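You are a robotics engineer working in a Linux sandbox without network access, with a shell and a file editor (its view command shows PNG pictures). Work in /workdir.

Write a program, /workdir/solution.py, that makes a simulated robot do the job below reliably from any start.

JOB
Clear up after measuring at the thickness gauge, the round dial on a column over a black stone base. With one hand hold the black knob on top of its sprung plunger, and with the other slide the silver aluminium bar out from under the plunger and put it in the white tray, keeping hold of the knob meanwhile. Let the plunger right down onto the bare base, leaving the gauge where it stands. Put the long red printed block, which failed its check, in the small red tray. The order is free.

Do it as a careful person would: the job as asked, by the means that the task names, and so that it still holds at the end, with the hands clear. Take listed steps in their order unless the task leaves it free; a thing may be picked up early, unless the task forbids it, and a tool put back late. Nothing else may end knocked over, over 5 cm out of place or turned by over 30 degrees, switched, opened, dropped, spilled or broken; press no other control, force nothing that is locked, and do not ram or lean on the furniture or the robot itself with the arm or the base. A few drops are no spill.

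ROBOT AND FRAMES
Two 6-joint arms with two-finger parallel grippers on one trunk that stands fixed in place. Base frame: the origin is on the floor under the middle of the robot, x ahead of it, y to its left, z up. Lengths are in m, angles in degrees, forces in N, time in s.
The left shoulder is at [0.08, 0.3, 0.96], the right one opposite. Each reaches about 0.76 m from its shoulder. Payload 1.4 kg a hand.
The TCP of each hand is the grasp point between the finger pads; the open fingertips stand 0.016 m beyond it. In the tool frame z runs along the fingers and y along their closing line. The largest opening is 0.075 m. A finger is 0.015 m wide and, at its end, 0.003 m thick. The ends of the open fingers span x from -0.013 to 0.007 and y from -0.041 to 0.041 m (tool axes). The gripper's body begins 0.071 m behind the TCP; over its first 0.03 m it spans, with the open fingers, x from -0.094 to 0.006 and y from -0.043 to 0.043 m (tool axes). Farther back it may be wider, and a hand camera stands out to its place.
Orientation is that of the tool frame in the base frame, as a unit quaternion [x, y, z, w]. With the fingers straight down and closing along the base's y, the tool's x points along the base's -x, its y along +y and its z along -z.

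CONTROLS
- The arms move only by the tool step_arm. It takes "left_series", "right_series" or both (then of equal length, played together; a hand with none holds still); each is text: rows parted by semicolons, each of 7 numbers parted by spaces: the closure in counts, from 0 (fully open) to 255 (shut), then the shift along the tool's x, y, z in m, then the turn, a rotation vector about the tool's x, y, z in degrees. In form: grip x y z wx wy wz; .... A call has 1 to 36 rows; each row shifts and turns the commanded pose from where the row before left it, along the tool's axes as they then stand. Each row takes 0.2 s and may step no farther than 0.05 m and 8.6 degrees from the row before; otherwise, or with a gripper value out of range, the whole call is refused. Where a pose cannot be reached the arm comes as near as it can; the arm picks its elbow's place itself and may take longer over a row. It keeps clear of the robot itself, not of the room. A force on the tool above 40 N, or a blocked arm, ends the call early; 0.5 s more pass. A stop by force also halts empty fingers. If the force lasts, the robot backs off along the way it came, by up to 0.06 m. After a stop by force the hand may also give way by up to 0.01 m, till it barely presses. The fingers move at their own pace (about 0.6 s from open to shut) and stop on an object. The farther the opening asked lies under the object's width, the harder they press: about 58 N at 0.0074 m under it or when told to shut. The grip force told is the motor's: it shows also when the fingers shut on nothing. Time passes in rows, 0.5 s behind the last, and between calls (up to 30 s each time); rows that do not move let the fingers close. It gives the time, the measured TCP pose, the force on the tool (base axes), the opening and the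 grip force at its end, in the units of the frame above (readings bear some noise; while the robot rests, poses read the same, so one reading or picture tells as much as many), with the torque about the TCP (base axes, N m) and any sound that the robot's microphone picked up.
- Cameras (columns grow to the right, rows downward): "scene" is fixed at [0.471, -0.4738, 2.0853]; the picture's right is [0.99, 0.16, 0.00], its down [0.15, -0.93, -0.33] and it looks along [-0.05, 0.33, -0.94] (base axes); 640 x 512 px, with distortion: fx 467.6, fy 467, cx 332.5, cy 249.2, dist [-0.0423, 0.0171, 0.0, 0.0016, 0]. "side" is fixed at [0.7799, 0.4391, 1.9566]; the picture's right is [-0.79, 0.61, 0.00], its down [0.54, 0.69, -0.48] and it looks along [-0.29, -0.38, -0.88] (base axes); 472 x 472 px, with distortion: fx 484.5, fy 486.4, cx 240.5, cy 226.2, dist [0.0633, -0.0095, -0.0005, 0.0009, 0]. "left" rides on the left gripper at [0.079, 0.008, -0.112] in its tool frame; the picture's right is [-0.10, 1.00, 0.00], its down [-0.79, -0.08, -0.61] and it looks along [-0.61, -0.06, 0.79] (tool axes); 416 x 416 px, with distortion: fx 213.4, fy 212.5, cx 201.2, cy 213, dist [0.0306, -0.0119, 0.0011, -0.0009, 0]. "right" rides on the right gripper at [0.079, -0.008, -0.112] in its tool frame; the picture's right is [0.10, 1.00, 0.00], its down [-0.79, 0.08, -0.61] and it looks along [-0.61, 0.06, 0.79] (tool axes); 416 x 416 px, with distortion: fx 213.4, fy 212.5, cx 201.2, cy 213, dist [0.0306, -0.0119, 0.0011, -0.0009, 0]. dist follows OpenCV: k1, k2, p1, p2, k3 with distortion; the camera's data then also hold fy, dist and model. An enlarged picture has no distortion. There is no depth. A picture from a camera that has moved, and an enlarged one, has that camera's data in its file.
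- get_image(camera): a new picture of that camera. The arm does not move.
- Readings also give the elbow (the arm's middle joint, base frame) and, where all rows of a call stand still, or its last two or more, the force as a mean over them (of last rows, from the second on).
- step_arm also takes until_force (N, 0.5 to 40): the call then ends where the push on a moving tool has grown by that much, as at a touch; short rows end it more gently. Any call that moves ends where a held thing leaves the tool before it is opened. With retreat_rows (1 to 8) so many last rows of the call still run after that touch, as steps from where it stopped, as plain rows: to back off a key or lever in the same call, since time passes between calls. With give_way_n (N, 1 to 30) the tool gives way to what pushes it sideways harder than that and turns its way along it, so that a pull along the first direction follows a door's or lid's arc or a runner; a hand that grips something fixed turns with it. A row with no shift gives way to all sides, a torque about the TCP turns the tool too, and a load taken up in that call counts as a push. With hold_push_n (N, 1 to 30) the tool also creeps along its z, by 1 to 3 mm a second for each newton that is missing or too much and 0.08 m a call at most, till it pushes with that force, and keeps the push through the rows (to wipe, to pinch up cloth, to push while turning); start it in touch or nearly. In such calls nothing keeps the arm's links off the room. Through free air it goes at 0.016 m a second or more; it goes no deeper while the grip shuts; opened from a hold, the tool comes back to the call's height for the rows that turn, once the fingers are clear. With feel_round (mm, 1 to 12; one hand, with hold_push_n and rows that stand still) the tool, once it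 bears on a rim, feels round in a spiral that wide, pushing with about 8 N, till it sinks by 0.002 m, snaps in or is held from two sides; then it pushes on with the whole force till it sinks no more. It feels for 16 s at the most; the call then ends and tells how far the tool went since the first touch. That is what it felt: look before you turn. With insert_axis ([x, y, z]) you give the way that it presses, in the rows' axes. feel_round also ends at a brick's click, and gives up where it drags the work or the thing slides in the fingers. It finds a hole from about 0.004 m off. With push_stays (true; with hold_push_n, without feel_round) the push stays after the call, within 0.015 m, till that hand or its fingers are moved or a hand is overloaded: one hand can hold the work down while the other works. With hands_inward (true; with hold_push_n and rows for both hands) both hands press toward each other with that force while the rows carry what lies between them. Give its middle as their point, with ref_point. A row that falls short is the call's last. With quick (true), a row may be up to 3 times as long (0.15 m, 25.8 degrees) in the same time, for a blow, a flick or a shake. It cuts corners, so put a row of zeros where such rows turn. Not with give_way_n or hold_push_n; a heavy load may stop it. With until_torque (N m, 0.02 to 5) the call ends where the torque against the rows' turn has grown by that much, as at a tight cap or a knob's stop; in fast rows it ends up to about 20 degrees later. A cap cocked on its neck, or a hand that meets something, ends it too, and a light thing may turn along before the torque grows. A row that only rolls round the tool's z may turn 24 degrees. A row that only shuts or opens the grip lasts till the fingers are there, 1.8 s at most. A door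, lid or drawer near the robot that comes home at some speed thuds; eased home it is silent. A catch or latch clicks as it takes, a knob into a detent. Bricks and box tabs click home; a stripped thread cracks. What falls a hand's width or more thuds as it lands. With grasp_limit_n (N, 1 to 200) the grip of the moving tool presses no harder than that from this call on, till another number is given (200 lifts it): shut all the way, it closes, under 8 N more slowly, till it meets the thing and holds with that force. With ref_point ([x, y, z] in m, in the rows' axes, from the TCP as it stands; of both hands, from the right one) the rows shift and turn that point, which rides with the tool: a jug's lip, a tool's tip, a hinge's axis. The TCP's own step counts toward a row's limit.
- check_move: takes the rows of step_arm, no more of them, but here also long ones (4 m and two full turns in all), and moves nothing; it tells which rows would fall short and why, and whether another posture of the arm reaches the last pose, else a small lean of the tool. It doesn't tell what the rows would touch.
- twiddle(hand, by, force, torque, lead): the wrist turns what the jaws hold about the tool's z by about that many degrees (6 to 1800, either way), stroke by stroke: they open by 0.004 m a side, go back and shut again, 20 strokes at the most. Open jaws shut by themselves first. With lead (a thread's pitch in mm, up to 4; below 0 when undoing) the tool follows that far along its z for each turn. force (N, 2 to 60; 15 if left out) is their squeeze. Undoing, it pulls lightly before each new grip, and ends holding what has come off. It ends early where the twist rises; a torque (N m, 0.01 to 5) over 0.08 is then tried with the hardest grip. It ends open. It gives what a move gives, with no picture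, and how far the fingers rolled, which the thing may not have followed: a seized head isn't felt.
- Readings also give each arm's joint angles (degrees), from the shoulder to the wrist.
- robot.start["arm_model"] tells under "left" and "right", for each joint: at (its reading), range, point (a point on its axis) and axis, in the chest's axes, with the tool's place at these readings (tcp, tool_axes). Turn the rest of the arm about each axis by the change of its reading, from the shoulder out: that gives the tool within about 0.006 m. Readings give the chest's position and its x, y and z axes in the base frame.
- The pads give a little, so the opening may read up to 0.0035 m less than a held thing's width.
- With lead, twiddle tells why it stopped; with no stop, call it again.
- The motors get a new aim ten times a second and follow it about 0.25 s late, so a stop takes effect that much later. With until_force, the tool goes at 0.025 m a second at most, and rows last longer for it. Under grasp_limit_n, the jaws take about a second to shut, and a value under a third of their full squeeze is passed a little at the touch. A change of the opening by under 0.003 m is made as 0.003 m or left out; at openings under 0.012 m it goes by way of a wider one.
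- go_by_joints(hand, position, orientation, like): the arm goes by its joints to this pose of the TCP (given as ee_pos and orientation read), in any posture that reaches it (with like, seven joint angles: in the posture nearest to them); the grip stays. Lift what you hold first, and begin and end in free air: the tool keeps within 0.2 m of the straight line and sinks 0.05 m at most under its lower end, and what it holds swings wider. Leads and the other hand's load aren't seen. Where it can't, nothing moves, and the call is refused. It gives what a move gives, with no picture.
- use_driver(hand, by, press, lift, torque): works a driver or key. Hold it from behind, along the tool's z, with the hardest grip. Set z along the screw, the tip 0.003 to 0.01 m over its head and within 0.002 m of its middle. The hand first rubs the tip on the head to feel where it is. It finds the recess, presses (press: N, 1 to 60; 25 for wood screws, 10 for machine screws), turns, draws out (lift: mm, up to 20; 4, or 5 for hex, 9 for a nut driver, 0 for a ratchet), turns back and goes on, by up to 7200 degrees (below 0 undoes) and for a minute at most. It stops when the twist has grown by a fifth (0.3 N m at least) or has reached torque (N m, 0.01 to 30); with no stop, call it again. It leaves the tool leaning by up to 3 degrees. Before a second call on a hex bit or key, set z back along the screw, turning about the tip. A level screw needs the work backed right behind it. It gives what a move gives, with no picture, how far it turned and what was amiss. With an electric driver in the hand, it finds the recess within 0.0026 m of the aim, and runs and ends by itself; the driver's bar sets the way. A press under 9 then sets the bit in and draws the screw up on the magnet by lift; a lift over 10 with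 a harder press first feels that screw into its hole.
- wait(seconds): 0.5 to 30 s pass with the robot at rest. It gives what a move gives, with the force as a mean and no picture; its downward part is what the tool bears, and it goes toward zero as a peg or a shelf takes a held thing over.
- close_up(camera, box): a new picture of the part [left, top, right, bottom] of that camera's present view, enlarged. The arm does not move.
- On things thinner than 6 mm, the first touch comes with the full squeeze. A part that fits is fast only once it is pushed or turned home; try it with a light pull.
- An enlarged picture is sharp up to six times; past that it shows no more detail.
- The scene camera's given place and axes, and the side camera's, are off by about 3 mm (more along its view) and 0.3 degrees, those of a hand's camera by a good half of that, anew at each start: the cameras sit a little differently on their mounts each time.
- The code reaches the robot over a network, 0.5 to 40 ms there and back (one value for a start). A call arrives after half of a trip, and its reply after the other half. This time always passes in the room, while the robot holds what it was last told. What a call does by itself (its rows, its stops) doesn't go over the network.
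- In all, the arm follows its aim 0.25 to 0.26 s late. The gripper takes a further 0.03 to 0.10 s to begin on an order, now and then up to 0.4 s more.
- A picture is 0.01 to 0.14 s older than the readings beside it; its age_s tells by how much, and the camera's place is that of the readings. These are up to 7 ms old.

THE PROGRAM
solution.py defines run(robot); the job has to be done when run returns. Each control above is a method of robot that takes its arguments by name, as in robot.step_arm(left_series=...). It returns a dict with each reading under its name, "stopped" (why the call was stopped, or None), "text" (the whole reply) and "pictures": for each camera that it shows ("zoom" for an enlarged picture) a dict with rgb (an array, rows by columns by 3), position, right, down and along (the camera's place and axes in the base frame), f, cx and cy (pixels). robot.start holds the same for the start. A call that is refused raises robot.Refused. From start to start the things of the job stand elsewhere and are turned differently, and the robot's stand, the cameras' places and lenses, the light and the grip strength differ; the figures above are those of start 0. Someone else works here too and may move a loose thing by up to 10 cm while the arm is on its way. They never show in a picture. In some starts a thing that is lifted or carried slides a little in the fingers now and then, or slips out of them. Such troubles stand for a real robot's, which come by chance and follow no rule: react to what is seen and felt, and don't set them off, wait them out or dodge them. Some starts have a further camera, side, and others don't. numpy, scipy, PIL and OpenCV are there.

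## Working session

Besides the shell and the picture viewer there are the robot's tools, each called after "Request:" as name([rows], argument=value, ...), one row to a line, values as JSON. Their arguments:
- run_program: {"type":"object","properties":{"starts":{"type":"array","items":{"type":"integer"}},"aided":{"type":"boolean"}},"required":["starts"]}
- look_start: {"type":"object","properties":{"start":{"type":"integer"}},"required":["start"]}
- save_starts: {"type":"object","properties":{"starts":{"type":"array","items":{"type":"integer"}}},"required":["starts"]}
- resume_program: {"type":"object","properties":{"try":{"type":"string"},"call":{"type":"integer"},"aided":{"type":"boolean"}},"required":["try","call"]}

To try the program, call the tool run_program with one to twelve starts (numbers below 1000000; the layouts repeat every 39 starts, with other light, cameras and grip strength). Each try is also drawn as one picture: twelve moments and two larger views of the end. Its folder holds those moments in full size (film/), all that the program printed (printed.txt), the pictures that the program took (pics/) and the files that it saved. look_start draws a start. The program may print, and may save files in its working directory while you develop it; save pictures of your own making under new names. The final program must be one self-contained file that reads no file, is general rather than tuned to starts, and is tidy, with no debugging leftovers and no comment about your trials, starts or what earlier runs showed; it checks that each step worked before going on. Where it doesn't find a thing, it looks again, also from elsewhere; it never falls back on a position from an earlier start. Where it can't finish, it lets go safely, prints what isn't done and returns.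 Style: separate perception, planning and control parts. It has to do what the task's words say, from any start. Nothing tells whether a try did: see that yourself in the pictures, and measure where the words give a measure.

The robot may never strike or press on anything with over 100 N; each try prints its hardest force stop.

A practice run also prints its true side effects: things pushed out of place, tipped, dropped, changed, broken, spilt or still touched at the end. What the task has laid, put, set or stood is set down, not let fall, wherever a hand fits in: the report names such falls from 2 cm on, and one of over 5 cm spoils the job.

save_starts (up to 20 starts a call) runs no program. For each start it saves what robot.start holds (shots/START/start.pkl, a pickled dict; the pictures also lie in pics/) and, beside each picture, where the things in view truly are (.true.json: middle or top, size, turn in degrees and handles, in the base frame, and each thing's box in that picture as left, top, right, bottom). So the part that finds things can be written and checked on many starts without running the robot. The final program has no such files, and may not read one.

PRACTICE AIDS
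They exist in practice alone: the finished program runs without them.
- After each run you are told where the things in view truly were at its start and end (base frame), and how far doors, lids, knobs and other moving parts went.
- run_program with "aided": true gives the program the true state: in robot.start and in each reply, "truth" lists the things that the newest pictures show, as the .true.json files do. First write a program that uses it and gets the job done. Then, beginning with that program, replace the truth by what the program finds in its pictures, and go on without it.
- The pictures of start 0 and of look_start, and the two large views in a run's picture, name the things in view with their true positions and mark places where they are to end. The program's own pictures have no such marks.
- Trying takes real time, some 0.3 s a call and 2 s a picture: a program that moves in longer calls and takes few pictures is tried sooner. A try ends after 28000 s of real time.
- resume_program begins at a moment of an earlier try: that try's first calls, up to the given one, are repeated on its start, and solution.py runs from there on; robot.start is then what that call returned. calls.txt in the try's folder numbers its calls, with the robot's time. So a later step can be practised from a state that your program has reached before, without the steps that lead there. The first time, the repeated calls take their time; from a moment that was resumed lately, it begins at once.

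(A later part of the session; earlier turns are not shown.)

```bash
cd /workdir/dev; cat src/60_job.py
```

```text
# ======================================================================================
# Control: the skills
# ======================================================================================

FIRM_GRIP, LIGHT_GRIP = 40, 20     # N


class Worker:
    """What one hand can do with the help of the eyes."""

    def __init__(self, hand, eyes):
        self.hand, self.eyes = hand, eyes
        self.width = None          # of what it holds
        self.knob = None           # while it holds the knob: its pose with the plunger right down
        self.baffled = False       # whether its last look found nothing

    # ---- getting about

    def space(self, *ignored):
        return Space(self.eyes.others(*ignored), self.eyes.bench, self.eyes.rig.other(self.hand).spheres())

    def travel(self, q):
        """Goes to a posture clear of everything; with a load, as low as it can."""
        hand = self.hand
        if joint_room(q) < 0:
            raise Setback(f"the {hand.side} arm does not reach that far")
        way = (hand.arm, hand.joints, q, hand.shape(), self.space())
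        if hand.load:
            hand.move(low_path(*way) or find_path(*way, 0.012) or any_path(*way), CARRY)
            self.check_load()
        else:
            hand.move(any_path(*way), TRAVEL)

    def withdraw(self):
        hand, space = self.hand, self.space()
        if space.clearance(hand.arm, hand.joints, hand.shape()) < (0.008 if hand.load else 0.02):
            hand.move(way_out(hand.arm, hand.joints, hand.shape(), space), SLOW)

    def depart(self, shift):
        """Glides away from a place by a shift or, if the arm cannot, by some other way out."""
        hand = self.hand
        path = straight_path(hand.arm, hand.joints, shifted(hand.pose, shift))
        hand.move(path or way_out(hand.arm, hand.joints, hand.shape(), self.space()), SLOW)

    def park(self, swing=0):
        self.withdraw()
        self.travel(at_rest(swing))

    # ---- looking

    def locate(self, kind):
        """Finds a thing from above; if need be with the arm out of the way, or with the hand's
        own camera."""
        if self.eyes.confirm(kind):
            return
        if self.hand.load:
            self.eyes.rig.wait(1.5)
            if self.eyes.find(kind):
                return
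            self.stop_over(None)
        for swing in (0, -40, 25):
            self.park(swing)
            if self.eyes.find(kind) or self.eyes.search(kind, self.hand.side):
                return
        raise Setback(f"the {kind.name} is not to be seen")

    def inspect(self, kind):
        """Looks from close by for a thing that may have fallen, or been knocked aside."""
        eyes, point = self.eyes, self.eyes[kind].middle
        near = [other for other in eyes.others(PLUNGER, BLOCK, BAR) if other.distance(point[None])[0] < 0.06]
        self.hand.open()
        self.travel(viewpoint(self.hand.arm, point, self.hand.arm.heading_to(point), 75, self.space()))
        for other in near:
            eyes.look(self.hand, other, spread=0.003)
        return eyes.look_round(self.hand, kind, 0.021, SURE) or eyes.look_round(self.hand, kind, 0.054, SURE)

    def trace(self, kind):
        """Finds the block or the bar, which may lie on or in another thing, or lean against it."""
        eyes = self.eyes
        if eyes.knows(kind) and not eyes.trusts(kind) and self.inspect(kind):
            return
        if not (eyes.trusts(kind) and eyes.bearers(kind)):
            self.locate(kind)
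            if eyes.bearers(kind) and not self.inspect(kind):
                raise Setback(f"the {kind.name} is not to be made out")

    def look(self, *kinds, spread=0.002):
        """Gives those of the things that the hand's camera finds; the first has to be among them.
        If one look after another fails, it is the calibration that has been led astray."""
        seen = self.eyes.look(self.hand, *kinds, spread=spread)
        if not seen:
            if self.baffled:
                self.hand.calibration.unlearn()
            self.eyes.rig.wait(2)
            seen = self.eyes.look(self.hand, *kinds, spread=spread + 0.003)
        self.baffled = not seen
        if not seen:
            self.eyes.doubt(kinds[0])
            raise Setback(f"the {kinds[0].name} is not where it was")
        return seen

    def view(self, point, heading, pitch, *kinds, spread=0.003):
        """Looks at things from a distance."""
        self.travel(viewpoint(self.hand.arm, point, heading, pitch, self.space()))
        return self.look(*kinds, spread=spread)

    def align(self, wanted, tolerances, *kinds):
        """Looks and corrects until the hand is seen to be at the pose that wanted() gives."""
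        hand = self.hand
        for _ in range(6):
            goal = wanted()
            weights = strictness(goal, *tolerances)
            if max(np.divide(apart(hand.pose, goal), (CREEP, 3))) > 1:
                hand.creep(goal, weights, 0)
            hand.settle(goal, 1.3 * weights)
            self.look(*kinds, spread=0.001)
            if hand.miss(wanted(), weights) <= 1:
                return
        if hand.miss(wanted(), weights) > 2:
            raise Setback(f"the {hand.side} hand does not line up with the {kinds[0].name}")

    def descend(self, corners, tolerances, near_enough):
        """Creeps down through some poses. Where the hand stays above its way, it ends over the
        last pose if it is near enough to that, and else goes back up."""
        hand, corners, sag = self.hand, [self.hand.pose, *corners], self.hand.sag
        stops = [between(a, b, share) for a, b in zip(corners, corners[1:])
                 for share in np.linspace(0, 1, max(round(apart(a, b)[0] / CREEP), 1) + 1)[1:]]
        end = stops[-1]
        for stop in stops:
            hand.creep(stop, strictness(stop, *tolerances, 0.003), 1)
            if hand.pose[2, 3] > stop[2, 3] + 0.005:
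                hand.relax(sag)
                if hand.pose[2, 3] > end[2, 3] + near_enough:
                    hand.glide(corners[0])
                    raise Setback(f"something is in the way of the {hand.side} hand")
                end = shifted(end, (hand.pose[2, 3] - end[2, 3]) * Z)
                break
        hand.settle(end, strictness(end, *tolerances, 0.003), 1)

    # ---- picking and placing

    def take(self, kind, grasp, force=FIRM_GRIP):
        hand = self.hand
        hand.shut(force)
        if not hand.grips(grasp.width):
            self.eyes.doubt(kind)
            raise Setback(f"the {kind.name} is not squarely between the fingers")
        hand.load, self.width = gripped(self.eyes[kind], hand.pose, grasp), grasp.width
        self.eyes.forget(kind)

    def check_load(self):
        if not self.hand.grips(self.width):
            raise Setback(f"the {self.hand.load.name} has slipped out of the fingers")

    def fallen(self):
        """The load as it comes to lie if it leaves the fingers now."""
        held = self.hand.held
        return held.resting() if len(held.walls) else next(resting_places(held, self.eyes.others(held), 0))

    def let_go(self, room):
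        self.check_load()
        self.eyes.keep(self.fallen())
        self.hand.open(self.width + room)

    def reach_down(self, grasp, *scene):
        """Brings the open fingers down round the last of these things, which lies in the first."""
        hand, eyes, kind = self.hand, self.eyes, scene[-1]
        above = GRIP_DEPTH + HOVER + max(BENCH + brim(scene[0]) - apply(eyes[kind].pose, eyes[kind].size * Z)[2], 0)
        across = np.clip((grasp.opening - grasp.width) / 6, 0.0008, 0.002)

        def over(height):
            T = eyes[kind].pose @ grasp.tool
            return shifted(T, height * (Z - T[2, 1] * T[:3, 1]))

        hand.open(grasp.opening)
        self.travel(hand.arm.joints(over(above + HOVER / 2)))
        self.look(*scene)
        self.align(lambda: over(above), (0.003, across, 0.003), *scene)
        self.descend([over(0)], (0.003, 1.5 * across), 0.006)

    def pick(self, kind, tray):
        """Takes a lying thing, in a way that serves for the tray."""
        hand, eyes = self.hand, self.eyes

        def choose(near=None):
            grasp = choose_grasp(hand.arm, eyes[kind], eyes[tray], self.space(kind), near)
            if grasp is None:
                raise OutOfReach(f"the {kind.name} or the {tray.name} is out of reach")
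            return grasp

        scene = eyes.bearers(kind) + [kind]
        if scene[0].name != tray.name:
            self.locate(tray)
        first = choose()
        hand.open()
        if kind not in self.view(eyes[kind].middle, *heading_and_pitch(eyes[kind].pose @ first.tool), *scene):
            eyes.doubt(kind)
            raise Setback(f"the {kind.name} is not where it was")
        if scene[0].name != tray.name and not eyes.confirm(tray):
            raise Setback(f"the {tray.name} is not where it was")
        grasp = choose(near=eyes[kind].pose @ first.tool)
        self.reach_down(grasp, *scene)
        self.take(kind, grasp)
        if scene[0].name == GAUGE.name:
            self.withdraw()
        else:
            self.depart((brim(scene[0]) + 0.008) * Z)

    def carry_over(self, tray, T):
        """Brings the load over a tray; if that has gone, the hand goes back to clear the view."""
        hand, start = self.hand, self.hand.pose
        self.travel(hand.arm.joints(T))
        try:
            self.look(tray, spread=0.003)
        except Setback:
            self.travel(hand.arm.joints(shifted(start, max(T[2, 3] - start[2, 3], 0) * Z)))
            raise

    def lay(self, tray):
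        """Lays the load in a tray; False if it is not held in a way that serves for that."""
        hand, eyes, kind = self.hand, self.eyes, self.hand.load

        def plan(near=None):
            berth, cost = placement(hand.arm, hand.load, self.width, eyes[tray], self.space(), near)
            return berth if cost < (AWKWARD if near is None else 2 * AWKWARD) else None

        def tool(load_pose, height=0.0):
            return shifted(eyes[tray].pose @ load_pose @ inverse(hand.load.pose), height * Z)

        berth = plan()
        if berth:
            self.carry_over(tray, tool(berth.entry, 1.6 * HOVER))
            berth = plan(near=tool(berth.release))
        if berth is None:
            return False
        self.align(lambda: tool(berth.entry, HOVER), (*berth.tolerance, 0.003), tray)
        self.check_load()
        self.descend([tool(berth.entry), tool(berth.release)], 1.3 * np.array(berth.tolerance), 0.01)
        self.let_go(EASE_OFF if berth.snug else LET_GO)
        eyes.doubt(kind)
        self.rise_from(tray)
        return True

    def rise_from(self, tray):
        hand = self.hand
        hand.creep(shifted(hand.pose, 0.012 * Z), strictness(hand.pose, 0.003, 0.002, 0.005), 0)
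        self.depart((BENCH + tray.size[2] + 0.025 - hand.pose[2, 3]) * Z)

    def stop_over(self, tray):
        """Sets the load down on the bench; given a tray, so that it can be taken anew for that."""
        hand = self.hand
        T, _ = stopover(hand.arm, hand.load, tray and self.eyes[tray], self.space(), hand.held.middle)
        if T is None:
            raise OutOfReach(f"there is no good place for the {hand.load.name}")
        self.travel(hand.arm.joints(shifted(T, 0.025 * Z)))
        hand.creep(shifted(T, -0.003 * Z), strictness(T, 0.004, 0.004, 0.003), 1)
        self.let_go(0.02)
        self.withdraw()

    def put(self, kind, tray):
        """One go at getting a thing into a tray, from wherever it is now."""
        hand, eyes, stopovers = self.hand, self.eyes, 0
        for _ in range(4):
            if hand.load:
                self.locate(tray)
            else:
                self.trace(kind)
                if eyes.knows(tray) and lies_in(eyes[kind], eyes[tray]):
                    return
                self.pick(kind, tray)
            if self.lay(tray):
                self.look(tray, spread=0.003)
                if eyes.look_round(hand, kind, 0.021, CERTAIN) and lies_in(eyes[kind], eyes[tray]):
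                    return
                eyes.doubt(kind)
            elif stopovers < 2:
                self.stop_over(tray)
                stopovers += 1
            else:
                raise OutOfReach(f"the {tray.name} is too far off")
        raise Setback(f"the {kind.name} does not lie in the {tray.name}")

    def lift_tray_to(self, T):
        """Carries the tray, level, to over a pose of the tool."""
        hand, arm = self.hand, self.hand.arm
        ends = [arm.joints(shifted(end, TRAY_LIFT * Z)) for end in (hand.pose, T)]
        path = level_path(arm, *ends, hand.shape(), self.space())
        hand.move(path and [hand.joints, *path], CARRY)
        self.check_load()

    def move_tray(self, tray, offset):
        """Pinches a wall of a tray and slides it to a pose, given in the frame of its home; round
        what is in the way, it is carried."""
        hand, eyes = self.hand, self.eyes

        def goal():
            return eyes.homes.get(tray.name, eyes[tray].pose) @ offset

        def choose():
            grasp, _ = wall_grasp(hand.arm, eyes[tray], goal(), self.space(tray))
            if grasp is None:
                raise Setback(f"the {tray.name} is out of reach")
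            return grasp

        heading, pitch = heading_and_pitch(eyes[tray].pose @ choose().tool)
        hand.open()
        self.withdraw()
        self.view(eyes[tray].middle, heading, pitch, tray)
        grasp = choose()
        self.reach_down(grasp, tray)
        stood = eyes[tray]
        contents = [thing for thing in eyes.others(tray) if is_over(thing, stood)]
        eyes.homes.setdefault(tray.name, stood.pose)
        place = eyes.homes[tray.name] @ offset
        lifted = needs_lifting(stood, place, self.space(tray))
        self.take(tray, grasp, FIRM_GRIP if lifted else LIGHT_GRIP)
        try:
            eyes.forget(*contents)
            T = shifted(place @ inverse(hand.held.pose) @ hand.pose, 0.001 * Z)
            if lifted:
                self.lift_tray_to(T)
            hand.creep(T, strictness(T, 0.003, 0.003, 0.002), 3)
        finally:
            eyes.keep(self.fallen())
            eyes.keep(*(thing.at(eyes[tray].pose @ inverse(stood.pose) @ thing.pose) for thing in contents))
            hand.open(WALL_GAP - 0.008)
        self.rise_from(tray)
        self.look(tray, spread=0.004)
        if max(np.divide(apart(eyes[tray].pose, place), (0.015, 10))) > 1:
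            raise Setback(f"the {tray.name} has not come along")

    # ---- the knob

    def choose_grip(self):
        grip, _ = knob_grasp(self.hand.arm, self.eyes[PLUNGER], self.space(PLUNGER))
        if grip is None:
            raise Setback("the knob is out of reach")
        return grip

    def spheres_at_knob(self):
        return self.hand.arm.spheres(self.hand.arm.joints(self.choose_grip()), hand_spheres(KNOB_WIDTH))

    def hold_knob(self):
        hand, eyes, grip = self.hand, self.eyes, self.choose_grip()

        def knob(back=0.0):
            T, _ = knob_pose(hand.arm, eyes[PLUNGER], grip[:3, :3])
            if T is None:
                raise Setback("the knob is out of reach")
            return shifted(T, -back * T[:3, 2])

        hand.open()
        self.withdraw()
        self.view(eyes[GAUGE].middle + 0.02 * Z, heading_and_pitch(grip)[0], 42, *eyes.gauge_parts())
        self.travel(hand.arm.joints(knob(0.045)))
        self.look(GAUGE, PLUNGER)
        hand.glide(knob())
        self.look(GAUGE, PLUNGER)
        self.align(knob, (0.003, 0.001, 0.002), GAUGE, PLUNGER)
        if apply(inverse(hand.pose) @ eyes[PLUNGER].pose, KNOB_HEIGHT * Z)[2] > KNOB_REACH:
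            raise Setback("the fingertips do not get round the knob")
        hand.shut(LIGHT_GRIP)
        if not hand.grips(KNOB_WIDTH):
            raise Setback("the knob is not between the fingers")
        self.knob = shifted(hand.pose, (BENCH + STONE - eyes[PLUNGER].pose[2, 3]) * Z)

    def move_plunger(self, height):
        """Moves the plunger's foot toward a height over the base; gives the height that it got to."""
        hand, goal = self.hand, shifted(self.knob, height * Z)
        self.check_knob()
        hand.creep(goal, strictness(goal, 0.002, 0.0015, 0.002), 3)
        self.check_knob()
        reached = hand.pose[2, 3] - self.knob[2, 3]
        self.eyes.keep(plunger_on(self.eyes[GAUGE].pose, reached))
        return reached

    def check_knob(self):
        if not self.hand.grips(KNOB_WIDTH):
            raise Setback("the knob has slipped out of the fingers")

    def plunger_rest(self):
        """The height over the base of what lies under the plunger."""
        under = apply(self.eyes[GAUGE].pose, [(PLUNGER_X, 0, STONE + 0.01)])
        return BAR.size[2] if self.eyes.knows(BAR) and self.eyes[BAR].distance(under)[0] < 0.003 else 0.0

    def lower_plunger(self):
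        """Lowers the plunger until it bears on what is under it, lets go, and gives the height
        that it is then seen at."""
        rest = self.plunger_rest()
        for beyond in (0.005, 0.01):
            if self.move_plunger(rest - beyond) > rest - beyond + 0.0025:
                break
        self.leave_knob()
        self.look(GAUGE, PLUNGER, spread=0.003)
        return self.eyes[PLUNGER].pose[2, 3] - BENCH - STONE

    def leave_knob(self):
        self.hand.open()
        self.knob = None
        self.eyes.keep(plunger_on(self.eyes[GAUGE].pose, self.plunger_rest()))
        self.depart(-0.05 * self.hand.pose[:3, 2])

    # ---- the bar on the gauge

    def choose_end(self):
        grasp, _ = end_grasp(self.hand.arm, self.eyes[BAR], self.eyes[GAUGE], self.space(BAR))
        if grasp is None:
            raise Setback("the bar is out of reach")
        return grasp

    def reach_for_bar(self):
        """Brings the open fingers round the end of the bar; gives the grasp."""
        hand, eyes = self.hand, self.eyes
        T = eyes[BAR].pose @ self.choose_end().tool
        hand.open()
        self.view(T[:3, 3], *heading_and_pitch(T), GAUGE, BAR, PLUNGER)
        grasp = self.choose_end()
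        hand.open(grasp.opening)
        self.travel(hand.arm.joints(shifted(backed(eyes[BAR].pose @ grasp.tool, 0.035), 0.008 * Z)))
        return self.close_in()

    def close_in(self):
        hand, eyes = self.hand, self.eyes
        self.look(GAUGE, BAR, PLUNGER)
        grasp = self.choose_end()
        if grasp.opening > hand.opening + 0.003:
            hand.open(grasp.opening)
        self.align(lambda: eyes[BAR].pose @ grasp.tool, (0.002, 0.0015, 0.002), GAUGE, BAR, PLUNGER)
        return grasp

    def take_end(self, grasp):
        """Turns the bar into line with the open fingers, takes it and sees how it sits in them."""
        hand, eyes = self.hand, self.eyes
        T, bar = swept(hand.arm, eyes[BAR], hand.pose)
        if bar is not eyes[BAR]:
            eyes.keep(bar)
            hand.creep(T, strictness(T, 0.002, 0.003, 0.002), 2)
        self.take(BAR, grasp)
        eyes.look(hand, GAUGE, PLUNGER)

    def slide_bar_out(self, grasp):
        """Draws the bar as far as the base bears it, takes it anew nearer to its middle and draws
        it clear of the plunger."""
        hand, eyes = self.hand, self.eyes
        self.take_end(grasp)
        shift = last_rest(hand.held, eyes[GAUGE], np.cross(Z, hand.pose[:3, 1]))
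        if shift is not None:
            hand.creep(shifted(hand.pose, shift + 0.002 * Z), strictness(hand.pose, 0.003, 0.002, 0.002), 2)
            self.let_go(0.02)
            self.take_end(self.close_in())
        start, back = hand.pose, np.cross(Z, hand.pose[:3, 1])
        way = max(((eyes[PLUNGER].middle - hand.held.corners()) @ back).max(), 0) + 0.016
        hand.creep(shifted(start, way * back + 0.004 * Z), strictness(start, 0.003, 0.002, 0.002), 0)
        self.depart(0.024 * back + 0.012 * Z)

    # ---- after a setback

    def recover(self):
        """Opens fingers that have lost what they held, and gets clear of things."""
        hand = self.hand
        if self.knob is not None:
            if not hand.grips(KNOB_WIDTH):
                self.leave_knob()
            return
        if hand.closure == 255 and not (hand.load and hand.grips(self.width)):
            if hand.load:
                self.eyes.keep(self.fallen())
                self.eyes.doubt(hand.load)
            hand.open(hand.opening + 0.025)
        self.withdraw()

    def stand_down(self):
        """Gently gives up whatever the hand still holds."""
        if self.knob is not None:
            self.lower_plunger()
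        elif self.hand.load:
            self.stop_over(None)


# ======================================================================================
# The job
# ======================================================================================

class Job:
    def __init__(self, robot):
        self.rig = Rig(robot)
        self.eyes = Eyes(self.rig)
        self.workers = [Worker(hand, self.eyes) for hand in self.rig.hands.values()]

    def persist(self, step, *arguments, tries=5):
        """Carries out a step, anew after each setback. Gives the last setback if all tries fail."""
        for _ in range(tries):
            try:
                step(*arguments)
                return None
            except Setback as setback:
                reason = setback
            for worker in self.workers:
                with contextlib.suppress(Setback):
                    worker.recover()
        return reason

    def nearest(self, *kinds):
        """The worker that has the shortest reach to all of these things."""
        places = [self.eyes[kind].middle for kind in kinds if self.eyes.knows(kind)]
        return min(self.workers, key=lambda worker: max(
            (np.linalg.norm(place - worker.hand.arm.root) for place in places), default=0))

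    def survey(self):
        """Draws the arms back and finds the gauge, and with it the bench; notes the other things."""
        for hand in self.rig.hands.values():
            hand.move([hand.joints, at_rest(hand.joints[0])], TRAVEL)
        self.workers[-1].locate(GAUGE)
        self.eyes.bench = self.eyes[GAUGE].pose @ pose(place=-GAUGE.size[0] / 2 * X)
        for kind in (RED_TRAY, BLOCK, WHITE_TRAY):
            self.eyes.find(kind)

    def mover(self, tray, goal):
        """The free worker for which it is easiest to move a tray to a pose, and the cost."""
        free = [worker for worker in self.workers if worker.knob is None]
        return cheapest([(0, worker) for worker in free],
                        lambda worker: wall_grasp(worker.hand.arm, self.eyes[tray], goal, worker.space(tray))[1])

    def bring(self, tray, goal):
        worker, _ = self.mover(tray, goal)
        if worker is None:
            raise Setback(f"the {tray.name} is out of reach")
        worker.move_tray(tray, inverse(self.eyes.homes.get(tray.name, self.eyes[tray].pose)) @ goal)
        worker.park()

    def fetch(self, tray, arm, loads, space, hindrance=lambda tray: 0):
        """Has a tray brought to where an arm can lay one of the loads in it."""
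        home = self.eyes.homes.get(tray.name, self.eyes[tray].pose)
        for places in (near_places, far_places):
            options = serving(places, arm, self.eyes[tray], home, loads, space)
            goal, _ = cheapest(options, lambda T: hindrance(tray.at(T)) + self.mover(tray, T)[1] / 4, 1.5)
            if goal is not None:
                return self.bring(tray, goal)
        raise Setback(f"the {tray.name} cannot be brought within reach")

    def stow(self, worker, kind, tray):
        """One go at getting a thing into its tray, which is brought nearer if it has to be."""
        try:
            worker.put(kind, tray)
        except OutOfReach:
            worker.stand_down()
            loads = sorted(grasps(worker.hand.arm, self.eyes[kind], worker.space(kind)), key=lambda way: way[0])
            if not loads:
                raise Setback(f"the {kind.name} is out of reach") from None
            self.fetch(tray, worker.hand.arm, loads[:24], worker.space(tray))
            worker.put(kind, tray)

    def clear_block(self):
        busy = [worker for worker in self.workers if worker.hand.load]
        self.stow(busy[0] if busy else self.nearest(BLOCK, RED_TRAY), BLOCK, RED_TRAY)

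    def ready_tray(self, holder, puller):
        """Sees to it that the bar, as it comes off the gauge, can be laid in the white tray, past
        the arm that holds the knob."""
        arm, eyes = puller.hand.arm, self.eyes
        tray, rest = eyes[WHITE_TRAY], Space(eyes.others(BAR, WHITE_TRAY), eyes.bench, holder.spheres_at_knob())

        def drawing(tray):
            return extraction(arm, eyes[BAR], eyes[GAUGE], rest.including(tray))

        cost, grasp, load = drawing(tray)
        farther = tray.at(shifted(tray.pose, 0.012 * turn(Z, arm.heading_to(tray.middle))[:, 0]))
        if grasp and placement(arm, load, grasp.width, farther, rest.including(farther))[1] > HANDY:
            self.fetch(WHITE_TRAY, arm, [(0, grasp, load)], rest, lambda tray: drawing(tray)[0] - cost)

    def put_back(self, tray):
        """Brings a tray back to where it stood, unless it is near enough to that."""
        home = self.eyes.homes.get(tray.name)
        if home is not None and not in_place(self.eyes[tray].pose, home):
            for worker in self.workers:
                worker.park()
            worker = self.nearest(tray)
            worker.locate(tray)
            options = home_places(worker.hand.arm, self.eyes[tray], home, worker.space(tray))
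            goal, _ = cheapest(options, lambda T: self.mover(tray, T)[1], 1.5)
            self.bring(tray, home if goal is None else goal)

    def cast(self):
        """Who holds the knob, and who takes the bar."""
        def cost(pair):
            holder, puller = pair
            return (knob_grasp(holder.hand.arm, self.eyes[PLUNGER], holder.space(PLUNGER))[1]
                    + AWKWARD * (puller is not self.nearest(WHITE_TRAY))
                    + end_grasp(puller.hand.arm, self.eyes[BAR], self.eyes[GAUGE], puller.space(BAR))[1])

        least, pair = min(((cost(pair), pair) for pair in itertools.permutations(self.workers)), key=lambda item: item[0])
        if least == np.inf:
            raise Setback("the hands cannot reach both the knob and the bar")
        return pair

    def clear_gauge(self, holder, puller):
        """One go at getting the bar into its tray while the knob is held."""
        eyes = self.eyes
        if holder.knob is None:
            if not puller.hand.load:
                puller.park()
            puller.locate(WHITE_TRAY)
            if holder.plunger_rest():
                holder.locate(GAUGE)
                self.ready_tray(holder, puller)
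            holder.hold_knob()
        if not puller.hand.load:
            puller.trace(BAR)
        if BAR in eyes.gauge_parts():
            grasp = puller.reach_for_bar()
            if holder.move_plunger(BAR.size[2] + KNOB_LIFT) < BAR.size[2] + KNOB_LIFT / 2:
                raise Setback("the plunger does not come up")
            puller.slide_bar_out(grasp)
        self.stow(puller, BAR, WHITE_TRAY)

    def finish_gauge(self, holder):
        if holder.knob is None:
            holder.hold_knob()
        if holder.lower_plunger() > 0.005:
            raise Setback("the plunger is not down on the base")

    def report(self, what, setback):
        if setback:
            print(f"Not done: {what}, because {setback}.")
        return not setback

    def release_all(self):
        for worker in sorted(self.workers, key=lambda worker: worker.knob is not None):
            self.report(f"freeing the {worker.hand.side} hand", self.persist(worker.stand_down))

    def work(self):
        if not self.report("anything", self.persist(self.survey, tries=2)):
            return
        self.report("putting the block in the red tray", self.persist(self.clear_block, tries=10))
        self.release_all()
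        try:
            holder, puller = self.cast()
        except Setback as setback:
            self.report("clearing the gauge", setback)
            return
        if self.report("putting the bar in the white tray", self.persist(self.clear_gauge, holder, puller, tries=10)):
            self.persist(puller.park)
            self.report("lowering the plunger", self.persist(self.finish_gauge, holder, tries=2))

    def run(self):
        try:
            self.work()
        finally:
            self.release_all()
            for tray in (WHITE_TRAY, RED_TRAY):
                self.report(f"putting the {tray.name} back", self.persist(self.put_back, tray, tries=3))
            for worker in self.workers:
                self.report(f"drawing back the {worker.hand.side} arm", self.persist(worker.park))


def run(robot):
    Job(robot).run()
```

```bash
cd /workdir/dev; cat src/30_eyes.py; cat src/15_arm.py
```

```text
# ======================================================================================
# Perception: where the hands and the things truly are
# ======================================================================================

ERROR_SPREAD = np.array([0.7, 0.7, 0.5, 3.0, 1.8, 1.8] + [0.0035] * 3 + [0.6] * 3)
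ERROR_DRIFT = np.array([0.3, 0.3, 0.3, 0.8, 0.9, 0.7] + [0.0025] * 3 + [0.4] * 3)
FIRM_SEAT = np.array([0.0015, 0.0004, 0.0015, 0.5, 2, 0.5])    # play of a held thing, in the tool's axes
LOOSE_SEAT = np.array([0.008, 0.0005, 0.008, 0.7, 5, 0.7])
SLIPS = ((0, 0), (-10, 0), (10, 0), (-20, 0), (20, 0), (0, 0.018), (0, -0.018))     # its tilts and slides
LIKELY, SURE, CERTAIN, BEYOND_DOUBT = 0.4, 0.5, 0.62, 0.78     # shares of a thing's edges that a picture bears out


class Calibration:
    """A Kalman filter over the errors of one arm, which drift as its posture changes. In the first
    posture, q, the shift of the arm makes up for what the joints' offsets do to the TCP."""

    def __init__(self, side, q):
        self.arm, self.posture = Arm(side), q
        ties = np.eye(12)
        ties[6:9, :6] = -self.slopes(q)[:3, :6]
        self.covariance = ties @ np.diag(ERROR_SPREAD ** 2) @ ties.T
        self.prior = self.arm, self.posture, self.covariance
        self.mount = None          # correction of the camera's place, in the tool frame

    def unlearn(self):
        self.arm, self.posture, self.covariance = self.prior

    def slopes(self, q):
        """How the tool shifts and turns with each error."""
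        here = self.arm.tool(q)
        others = (Arm(self.arm.side, self.arm.errors + step) for step in np.diag(0.01 * ERROR_SPREAD))
        return np.array([np.concatenate(difference(here, arm.tool(q))) for arm in others]).T / (0.01 * ERROR_SPREAD)

    def doubt(self, q):
        """Six shifts and turns by which the tool may be off in this posture."""
        travelled = np.linalg.norm(q - self.posture)
        self.covariance = self.covariance + np.diag(ERROR_DRIFT ** 2) * min(0.06 + travelled / 60, 1.5)
        self.posture, slopes = q, self.slopes(q)
        return np.linalg.cholesky(slopes @ self.covariance @ slopes.T)

    def learn(self, true_pose, doubt, remaining):
        """Takes in a measured pose of the tool, and the covariance that remains of the doubt."""
        gain = self.covariance @ self.slopes(self.posture).T @ np.linalg.inv(doubt @ doubt.T)
        for _ in range(4):
            miss = np.concatenate(difference(self.arm.tool(self.posture), true_pose))
            self.arm = Arm(self.arm.side, self.arm.errors + gain @ miss)
        self.covariance = self.covariance - gain @ doubt @ (np.eye(6) - remaining) @ (gain @ doubt).T


def plunger_on(T, height):
    """The plunger of a gauge, with its foot at a height over the base."""
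    return PLUNGER.at(T @ standing(PLUNGER_X, 0, 0, STONE + height))


def gauge_with_parts(T):
    """The gauge as after measuring: the bar lies across the base, under the plunger."""
    return [GAUGE.at(T), plunger_on(T, BAR.size[2]), BAR.at(T @ standing(PLUNGER_X + 0.003, 0, 90, STONE))]


def own_freedoms(things, spread):
    """How things may lie other than thought. The first stands on the bench; the others lie on
    or in it, and go along with it."""
    groups = []
    for k, thing in enumerate(things[1:], 1):
        along, across = thing.pose[:3, 0], thing.pose[:3, 1]
        if thing.name == "plunger":
            groups.append(Freedoms([k], thing.middle, np.r_[2 * spread * Z, 0, 0, 0]))
        elif things[0].name == "gauge" and lies_on(thing, things[0]):
            groups.append(Freedoms([k], thing.middle, [np.r_[6 * spread * along, 0, 0, 0],
                                                       np.r_[spread / 2 * across, 0, 0, 0], np.r_[0, 0, 0, 2 * Z]]))
        else:
            groups.append(floating([k], thing.middle, 2 * spread, 1500 * spread))
    return groups + [sliding(range(len(things)), things[0].middle, spread, 500 * spread)]


def shows_through(picture, thing, trays):
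    """The share of the edges of trays behind a thing that the picture shows all the same."""
    bare, behind = (Fit(picture, trays, [], front).refined(np.zeros(0), (1.5,)) for front in ([], [thing]))
    return (bare.support @ bare.seen - behind.support @ behind.seen) / (bare.seen.sum() - behind.seen.sum() + 20)


def fit_resting(picture, guesses, others):
    """The likeliest way in which a thing rests, or None; the first guess may settle it. Edges
    that the trays among the other things account for do not count."""
    trays, masked = [other for other in others if len(other.walls)], copy.deepcopy(picture)
    for column, row in Fit(picture, trays, []).linearised(np.zeros(0), 2)[0].round().astype(int).tolist():
        cv2.circle(masked.covered, (column, row), 2, 1, -1)
    fits = []
    for guess in guesses:
        level = Freedoms([0], guess.middle, np.diag([0.005, 0.005, 0.001, 0.7, 0.7, 5]))
        fit = likeliest(masked, [guess], level if guess.level else floating([0], guess.middle, 0.003, 4), others)
        found = fit.things[0]
        if found.level == guess.level and shows_through(picture, found, trays) < SURE:
            if guess is guesses[0] and fit.support[0] - fit.clash > BEYOND_DOUBT:
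                return fit
            fits.append((colour_share(picture, found), fit))
    least = max([0.5, *(share - 0.15 for share, _ in fits)])
    return max((fit for share, fit in fits if share > least), key=lambda fit: fit.evidence, default=None)


class Eyes:
    """Keeps the poses of the things, by name, and brings them up to date from pictures."""

    def __init__(self, rig):
        self.rig, self.things = rig, {}
        self.doubted = set()       # names of the things that may have gone from their poses
        self.witnesses = {}        # of each thing: the cameras that can make it out where it is
        self.homes = {}            # of the trays that have been moved: where they stood
        self.bench = None          # pose of the bench's front edge
        self.overhead = [camera for camera in ("scene", "side") if camera in rig.robot.start["pictures"]]

    def __getitem__(self, kind):
        return self.things[kind.name]

    def knows(self, kind):
        return kind.name in self.things

    def trusts(self, kind):
        return self.knows(kind) and kind.name not in self.doubted

    def keep(self, *things):
        self.things.update({thing.name: thing for thing in things})
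        self.doubted -= {thing.name for thing in things}

    def doubt(self, kind):
        self.doubted.add(kind.name)

    def forget(self, *kinds):
        for kind in kinds:
            self.things.pop(kind.name, None)

    def others(self, *kinds):
        return [thing for name, thing in self.things.items() if name not in [kind.name for kind in kinds]]

    def gauge_parts(self):
        return [GAUGE, PLUNGER] + [BAR] * (self.knows(BAR) and lies_on(self[BAR], self[GAUGE]))

    def bearers(self, kind):
        """A list of the one thing that this lies on or in, or leans against; empty on the bare bench."""
        return bearers(self[kind], self.others(kind, PLUNGER))

    def placed(self, picture, camera):
        """Puts a hand's camera where it truly is, for a picture that has it where it is read."""
        hand = self.rig.hands.get(camera)
        if hand:
            mount = pose() if hand.calibration.mount is None else hand.calibration.mount
            picture.move(hand.pose @ mount @ inverse(hand.read_pose))
        return picture

    def frame(self, camera, points, margin):
        """The part of a camera's view that holds the points, with a margin round them."""
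        whole = Picture(self.rig.robot.start["pictures"][camera])
        if camera in self.rig.hands:
            hand = self.rig.hands[camera]
            whole.move(hand.read_pose @ inverse(hand.first_pose))
        if points is None:
            return [0, 0, *whole.size.tolist()]
        uv = self.placed(whole, camera).project(points)
        span = np.ptp(uv, axis=0) + 2 * margin * whole.f / max(np.median(whole.depth(points)), 0.1)
        size = whole.size * np.clip((span / whole.size).max(), 0.2, 1)
        corner = np.clip((uv.min(0) + uv.max(0) - size) / 2, 0, whole.size - size)
        return np.concatenate([corner, corner + size]).astype(int).tolist()

    def picture(self, camera, points=None, margin=0.0):
        """A close-up of some points, or the whole view, with what the robot covers in it marked."""
        reply = self.rig.robot.close_up(camera=camera, box=self.frame(camera, points, margin))
        picture = self.placed(Picture(reply["pictures"]["zoom"]), camera)
        for side, hand in self.rig.hands.items():
            for finger in (-1, 1):
                points = apply(hand.pose, finger_points(FINGER, hand.opening, finger))
                if (picture.depth(points) > 0.02).all():
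                    picture.fill(picture.covered, points)
            body = carried(hand.pose, PALM) if side == camera else hand.spheres() + (0, 0, 0, 0.008)
            for *centre, radius in body[picture.depth(body[:, :3]) > 0.04]:
                column, row = picture.project(np.array(centre)).astype(int).tolist()
                cv2.circle(picture.covered, (column, row), int(radius * picture.f / picture.depth(centre)), 1, -1)
        picture.covered = cv2.dilate(picture.covered, np.ones((7, 7), np.uint8))
        return picture

    def blockers(self, things):
        return self.others(*things) + [hand.held for hand in self.rig.hands.values() if hand.load]

    def exposed(self, camera, thing):
        """Whether a fixed camera has a thing in view, past the robot."""
        whole, corners = Picture(self.rig.robot.start["pictures"][camera]), thing.corners()
        spheres = np.vstack([hand.spheres() for hand in self.rig.hands.values()])
        spans = np.linalg.norm(whole.project(corners)[:, None] - whole.project(spheres[:, :3]), axis=2)
        free = (spans > (spheres[:, 3] + 0.01) * whole.f / whole.depth(spheres[:, :3])).all(1)
        return (free & whole.shows(corners)).mean() > 0.8

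    def examine(self, camera, guess):
        """Fits a thing in a close-up. Gives it, back on the bench, with its parts, and how sure that is."""
        things = gauge_with_parts(guess.pose) if guess.name == GAUGE.name else [guess]
        picture = self.picture(camera, np.vstack([thing.corners() for thing in things]), 0.034)
        errors = (0.005, 2.0) if camera in self.rig.hands else (0.004, 0.15)
        freedoms = own_freedoms(things, 0.008) + [floating(range(len(things)), picture.eye, *errors)]
        fit = Fit(picture, things, freedoms, self.blockers(things)).solved()
        first = fit.things[0]
        place = picture.on_level(picture.project(first.middle), guess.middle[2])
        levelled = standing(*place[:2], yaw_of(first.pose), guess.pose[2, 3]) @ inverse(first.pose)
        sure = fit.support[0] - fit.clash - overflow(picture, first, fit.blockers)
        sure *= min(fit.seen[0] / 60, colour_share(picture, first) / 0.6, 1)
        if guess.name == BLOCK.name and sure > SURE:
            hollow = Fit(picture, [RED_TRAY.at(first.pose)], [floating([0], first.middle, 0.004, 2)]).solved()
            sure *= hollow.support[0] < SURE
        return [thing.at(levelled @ thing.pose) for thing in fit.things], sure

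    def search(self, kind, camera):
        """Looks for a thing all over the bench, where most of it would be in view."""
        picture, best, surest = self.picture(camera), None, SURE
        known = [other for other in self.others(kind, PLUNGER) if self.trusts(other)]
        for guess in (guess for shape in stances(kind) for guess in candidates(picture, shape, self.bench, 8)):
            taken = any(np.linalg.norm((guess.middle - other.middle)[:2]) < 0.03 for other in known)
            if not taken and open_share(picture, guess, known) > 0.6:
                things, sure = self.examine(camera, guess)
                if sure > surest:
                    best, surest = things, sure
                if surest > CERTAIN:
                    break
        if best:
            self.keep(*best)
            self.witnesses[kind.name] = {camera}
        return bool(best)

    def confirm(self, kind):
        """Checks from above that a thing is where it was. Unless it is in doubt, it is taken to
        have stayed while the robot hides it from its witnesses."""
        cameras = [camera for camera in self.overhead if self.knows(kind) and self.exposed(camera, self[kind])]
        fits = {camera: self.examine(camera, self[kind]) for camera in cameras}
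        sightings = {camera: things for camera, (things, sure) in fits.items() if sure > SURE}
        witnesses = self.witnesses.get(kind.name, set(self.overhead))
        if sightings:
            self.witnesses[kind.name] = witnesses.difference(cameras).union(sightings)
            things = next(iter(sightings.values()))
            if not self.trusts(kind) or apart(things[0].pose, self[kind].pose)[0] > 0.015:
                self.keep(*things)
        elif witnesses.intersection(cameras):
            self.doubt(kind)
        return self.trusts(kind)

    def find(self, kind):
        return self.confirm(kind) or any(self.search(kind, camera) for camera in self.overhead)

    def measure_mount(self, hand):
        """Finds from the open fingers how the hand's camera sits."""
        fingers = FINGERS.at(hand.pose)
        picture = self.picture(hand.side, apply(hand.pose, np.vstack([wire.points for wire in FINGERS.solids])), 0.005)
        picture.covered[:] = 0
        fit = Fit(picture, [fingers], [floating([0], picture.eye, 0.0012, 0.12)]).solved()
        if fit.score > LIKELY:
            hand.calibration.mount = inverse(fit.things[0].pose) @ hand.pose

    def measure_load(self, hand, picture):
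        """Finds how the load sits in the fingers; it may have slid or tipped in them."""
        here, held = hand.pose, hand.held
        pad, across = apply(here, PAD), here[:3, 1]
        firm, loose = (Freedoms([0], pad, np.kron(np.eye(2), here[:3, :3].T) * play[:, None])
                       for play in (FIRM_SEAT, LOOSE_SEAT))
        fit = likeliest(picture, [held], firm, self.others())
        if fit.support[0] < BEYOND_DOUBT:
            guesses = [held.at(shifted(swivel(pad, tilt, across) @ held.pose, slide * np.cross(across, Z)))
                       for tilt, slide in SLIPS]
            slipped = likeliest(picture, guesses, loose, self.others())
            if slipped.support[0] > SURE and slipped.evidence > fit.evidence + 8:
                fit = slipped
        if fit.support[0] > LIKELY:
            hand.load = held.at(inverse(here) @ fit.things[0].pose)

    def look(self, hand, *kinds, spread=0.002):
        """Measures with the hand's camera where the hand truly is beside these things, how they
        lie, and how its load sits. Gives those of them that the picture bears out."""
        if hand.calibration.mount is None and hand.opening > OPEN - 0.001:
            self.measure_mount(hand)
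        things, load = [self[kind] for kind in kinds], [hand.held] if hand.load else []
        here, doubt = hand.pose, hand.calibration.doubt(hand.joints)
        freedoms = own_freedoms(things, spread) + [Freedoms(range(len(things)), here[:3, 3], doubt.T)]
        margin = 0.01 + 2 * np.linalg.norm(doubt[:3], axis=1).max()
        picture = self.picture(hand.side, np.vstack([thing.corners() for thing in things + load]), margin)
        if load:
            self.measure_load(hand, picture)
        fit = Fit(picture, things, freedoms, self.blockers(things)).solved()
        least = SURE if kinds[0].name in (BLOCK.name, BAR.name) else LIKELY
        least += overflow(picture, fit.things[0], fit.blockers)
        if fit.seen[0] < 30 or fit.support[0] < least or colour_share(picture, fit.things[0], load) < 0.5:
            return []
        error = freedoms[-1].motion(fit.amounts[-6:])
        hand.calibration.learn(inverse(error) @ here, doubt, np.linalg.inv(fit.certainty)[-6:, -6:])
        seen = [k for k in range(len(things)) if fit.support[k] > LIKELY]
        self.keep(*(fit.things[k].at(inverse(error) @ fit.things[k].pose) for k in seen))
        return [kinds[k] for k in seen]

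    def look_round(self, hand, kind, reach, least):
        """Whether the hand's camera finds a thing at rest within reach of its pose. On the bare
        bench it has to be certain; on or in another thing, it has to have the least support."""
        others = self.others(kind)
        guesses = list(resting_places(self[kind], others, reach))
        picture = self.picture(hand.side, np.vstack([guess.corners() for guess in guesses]), 0.005)
        fit = fit_resting(picture, guesses, others)
        if fit and fit.evidence > 15:
            found = fit.things[0].resting(fit.start[0].pose[2, 3]) if fit.things[0].level else fit.things[0]
            if fit.support[0] > (least if bearers(found, others) else CERTAIN):
                self.keep(found)
                return True
        self.doubt(kind)
        return False


# ======================================================================================
# Geometry: the arms
# ======================================================================================

JOINT_LOW = np.array([-148, -88, 15, -88, 2, -118.0])          # the elbow's: just short of straight
JOINT_HIGH = np.array([173, 118, 175, 88, 178, 118.0])
UPPER_ARM, FOREARM, WRIST = np.array([0, 0, 0.264]), np.array([0.245, 0, 0.06]), np.array([0.074, 0, 0])
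SHOULDER_OFFSET = 0.02
WRIST_TO_TCP = np.array([0.044, 0, 0.1663])
LEVEL_TOOL = np.array([[0, 0, 1.0], [0, 1, 0], [-1, 0, 0]])    # fingers ahead, camera below
OPEN = 0.075
PAD = np.array([-0.002, 0, 0.008])                             # middle of the fingers' ends

# A finger's outline in the tool frame: x, z and its thickness there.
FINGER = 0.001 * np.array([(-9, 16, 3), (6, 16, 3), (7, 0, 5.5), (8, -10, 8), (9, -25, 15), (12, -42, 18),
                           (10, -70, 20), (-40, -70, 20), (-90, -70, 12), (-88, -55, 10), (-64, -45, 9),
                           (-44, -31, 7), (-31, -18, 5), (-16, 6, 4)])
# The rest of the hand as spheres in the tool frame: x, y, z and radius.
PALM = 0.001 * np.array([(x, y, -82, 12) for x in (-83, -50, -17) for y in (-40, -14, 14, 40)]
                        + [(-44, 0, z, 32) for z in (-112, -138, -166)] + [(-86, 0, -105, 17)])
CAMERA_STALK = 0.001 * np.array([(x, 0, -123, 12) for x in (0, 20, 40, 60)]
                                + [(90, y, -123, 16) for y in (-9, 9)])
# The open fingers as a hand's camera sees them.
SILHOUETTE = 0.001 * np.array([(4.9, 52, -25.6), (5.6, 45, -10.5), (5.7, 40.1, 15.8), (5.3, 37.7, 15.6),
                               (-5, 37.6, 15.6), (-15.9, 37.8, 4.4), (-32.7, 38.4, -18.1)])
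FINGERS = Thing("fingers", "black", (0, 0, 0), [Wire(SILHOUETTE * (1, side, 1)) for side in (-1, 1)])


def tool_rotation(heading, pitch, roll=0.0):
    """Fingers pointing along a compass heading, pitched down from the level, and rolled."""
    return turn(Z, heading) @ turn(Y, pitch) @ turn(X, roll) @ LEVEL_TOOL


def heading_and_pitch(T):
    """Of a tool whose fingers close along a level line."""
    ahead = np.cross(T[:3, 1], Z)
    return np.degrees([np.arctan2(ahead[1], ahead[0]), np.arctan2(-T[2, 2], T[:3, 2] @ ahead)])


def backed(T, distance):
    """A pose of such a tool moved level, against its heading."""
    return shifted(T, distance * np.cross(Z, T[:3, 1]))


def finger_points(outline, opening, side):
    """The inner and outer face of one finger in the tool frame."""
    x, z, thickness = outline.T
    return np.vstack([np.stack([x, side * (opening / 2 + out * thickness), z], 1) for out in (0, 1)])


def as_spheres(points):
    return np.pad(points, ((0, 0), (0, 1)))


def hand_spheres(opening, spacing=0.009, padding=0.0):
    """The hand in the tool frame; the padding goes round all of it but the fingers."""
    rim = np.vstack([np.linspace(a, b, int(np.hypot(*(b - a)[:2]) / spacing) + 1, endpoint=False)
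                     for a, b in zip(FINGER, np.roll(FINGER, -1, 0))])
    fingers = np.vstack([finger_points(rim, opening, side) for side in (-1, 1)])
    return np.vstack([as_spheres(fingers), np.vstack([PALM, CAMERA_STALK]) + (0, 0, 0, padding)])


def carried(T, spheres):
    return np.hstack([apply(T, spheres[:, :3]), spheres[:, 3:]])


class Arm:
    """Kinematics of one arm; joint angles are the six moving ones as read, in degrees. Its
    errors are the six joints' offsets, a shift of the whole arm and a turn of the tool."""

    def __init__(self, side, errors=np.zeros(12)):
        self.side, self.errors = side, errors
        self.mirror = -1 if side == "left" else 1
        self.root = np.array([0.06, -0.3 * self.mirror, 0.96]) + errors[6:9]
        self.skew = turn(errors[9:], 1)

    def links(self, q):
        """Shoulder, elbow, the wrist's two joints, the wrist motor's axis, and the tool's pose."""
        q = q + self.errors[:6]
        R = turn(Z, self.mirror * q[0])
        shoulder = self.root + SHOULDER_OFFSET * R[:, 0]
        elbow = shoulder + R @ turn(Y, q[1]) @ UPPER_ARM
        bend = elbow + R @ turn(Y, q[1] + q[2] - 90) @ FOREARM
        R = R @ turn(Y, q[1] + q[2] + q[3] - 90)
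        wrist = bend + R @ WRIST
        tool = R @ turn(Z, self.mirror * (90 - q[4])) @ turn(X, self.mirror * q[5]) @ LEVEL_TOOL
        return shoulder, elbow, bend, wrist, R[:, 2], pose(tool @ self.skew, wrist + tool @ WRIST_TO_TCP)

    def tool(self, q):
        return self.links(q)[-1]

    def joints(self, T):
        """The joint angles for a pose of the tool; where the arm is too short, the elbow's is out of range."""
        tool = T[:3, :3] @ self.skew.T
        wrist = T[:3, 3] - tool @ WRIST_TO_TCP - self.root
        heading = np.degrees(np.arctan2(wrist[1], wrist[0]))
        N = turn(Z, -heading) @ tool @ LEVEL_TOOL.T
        pitch, swing = np.arctan2(-N[2, 0], N[0, 0]), np.arcsin(np.clip(N[1, 0], -1, 1))
        out = np.hypot(*wrist[:2]) - SHOULDER_OFFSET - WRIST[0] * np.cos(pitch)
        up = wrist[2] + WRIST[0] * np.sin(pitch)
        a, b = np.linalg.norm(UPPER_ARM), np.linalg.norm(FOREARM)
        cosine = (out * out + up * up - a * a - b * b) / (2 * a * b)
        fold = np.arccos(np.clip(cosine, -1, 1)) - max(cosine - 1, 0)
        lean = np.arctan2(out, up) - np.arctan2(b * np.sin(fold), a + b * np.cos(fold))
        elbow = fold + np.arctan2(FOREARM[2], FOREARM[0])
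        q = np.degrees([0, lean, elbow, pitch - lean - elbow + np.pi / 2, np.pi / 2 - self.mirror * swing,
                        self.mirror * np.arctan2(-N[1, 2], N[1, 1])])
        q[0] = self.mirror * heading
        return q - self.errors[:6]

    def link_angles(self, q):
        """The angles at which the links truly stand while the motors read q."""
        return Arm(self.side).joints(self.tool(q))

    def nudged(self, q, goal, weights, steps):
        """Joint angles near q that bring the tool closer to a goal. The weights rate what it
        misses the goal by, the steps are changes of the joints that count as much."""
        def miss(angles):
            return weights @ np.concatenate(difference(self.tool(angles), goal))

        now = miss(q)
        slopes = np.array([(now - miss(q + 0.1 * step)) / 0.1 for step in np.diag(steps)]).T
        return q + steps * np.linalg.solve(slopes.T @ slopes + np.eye(6), slopes.T @ now)

    def heading_to(self, point):
        return np.degrees(np.arctan2(*(point - self.root)[1::-1]))

    def link_spheres(self, q):
        """Spheres round the arm from the shoulder to the wrist."""
        shoulder, elbow, bend, wrist, motor, _ = self.links(q)
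        centres = np.vstack([np.linspace(shoulder, elbow, 6), np.linspace(elbow, bend, 7)[1:],
                             (bend + wrist) / 2, wrist + 0.056 * motor])
        return np.hstack([centres, np.array([[0.045] * 4 + [0.055] * 4 + [0.042] * 4 + [0.042, 0.04]]).T])

    def spheres(self, q, hand):
        """Spheres round the whole arm; hand holds those of the hand, in the tool frame."""
        return np.vstack([carried(self.tool(q), hand), self.link_spheres(q)])


def joint_room(q):
    """Degrees left to the nearest end of a joint's range."""
    return -np.inf if q is None else min((q - JOINT_LOW).min(), (JOINT_HIGH - q).min())
```

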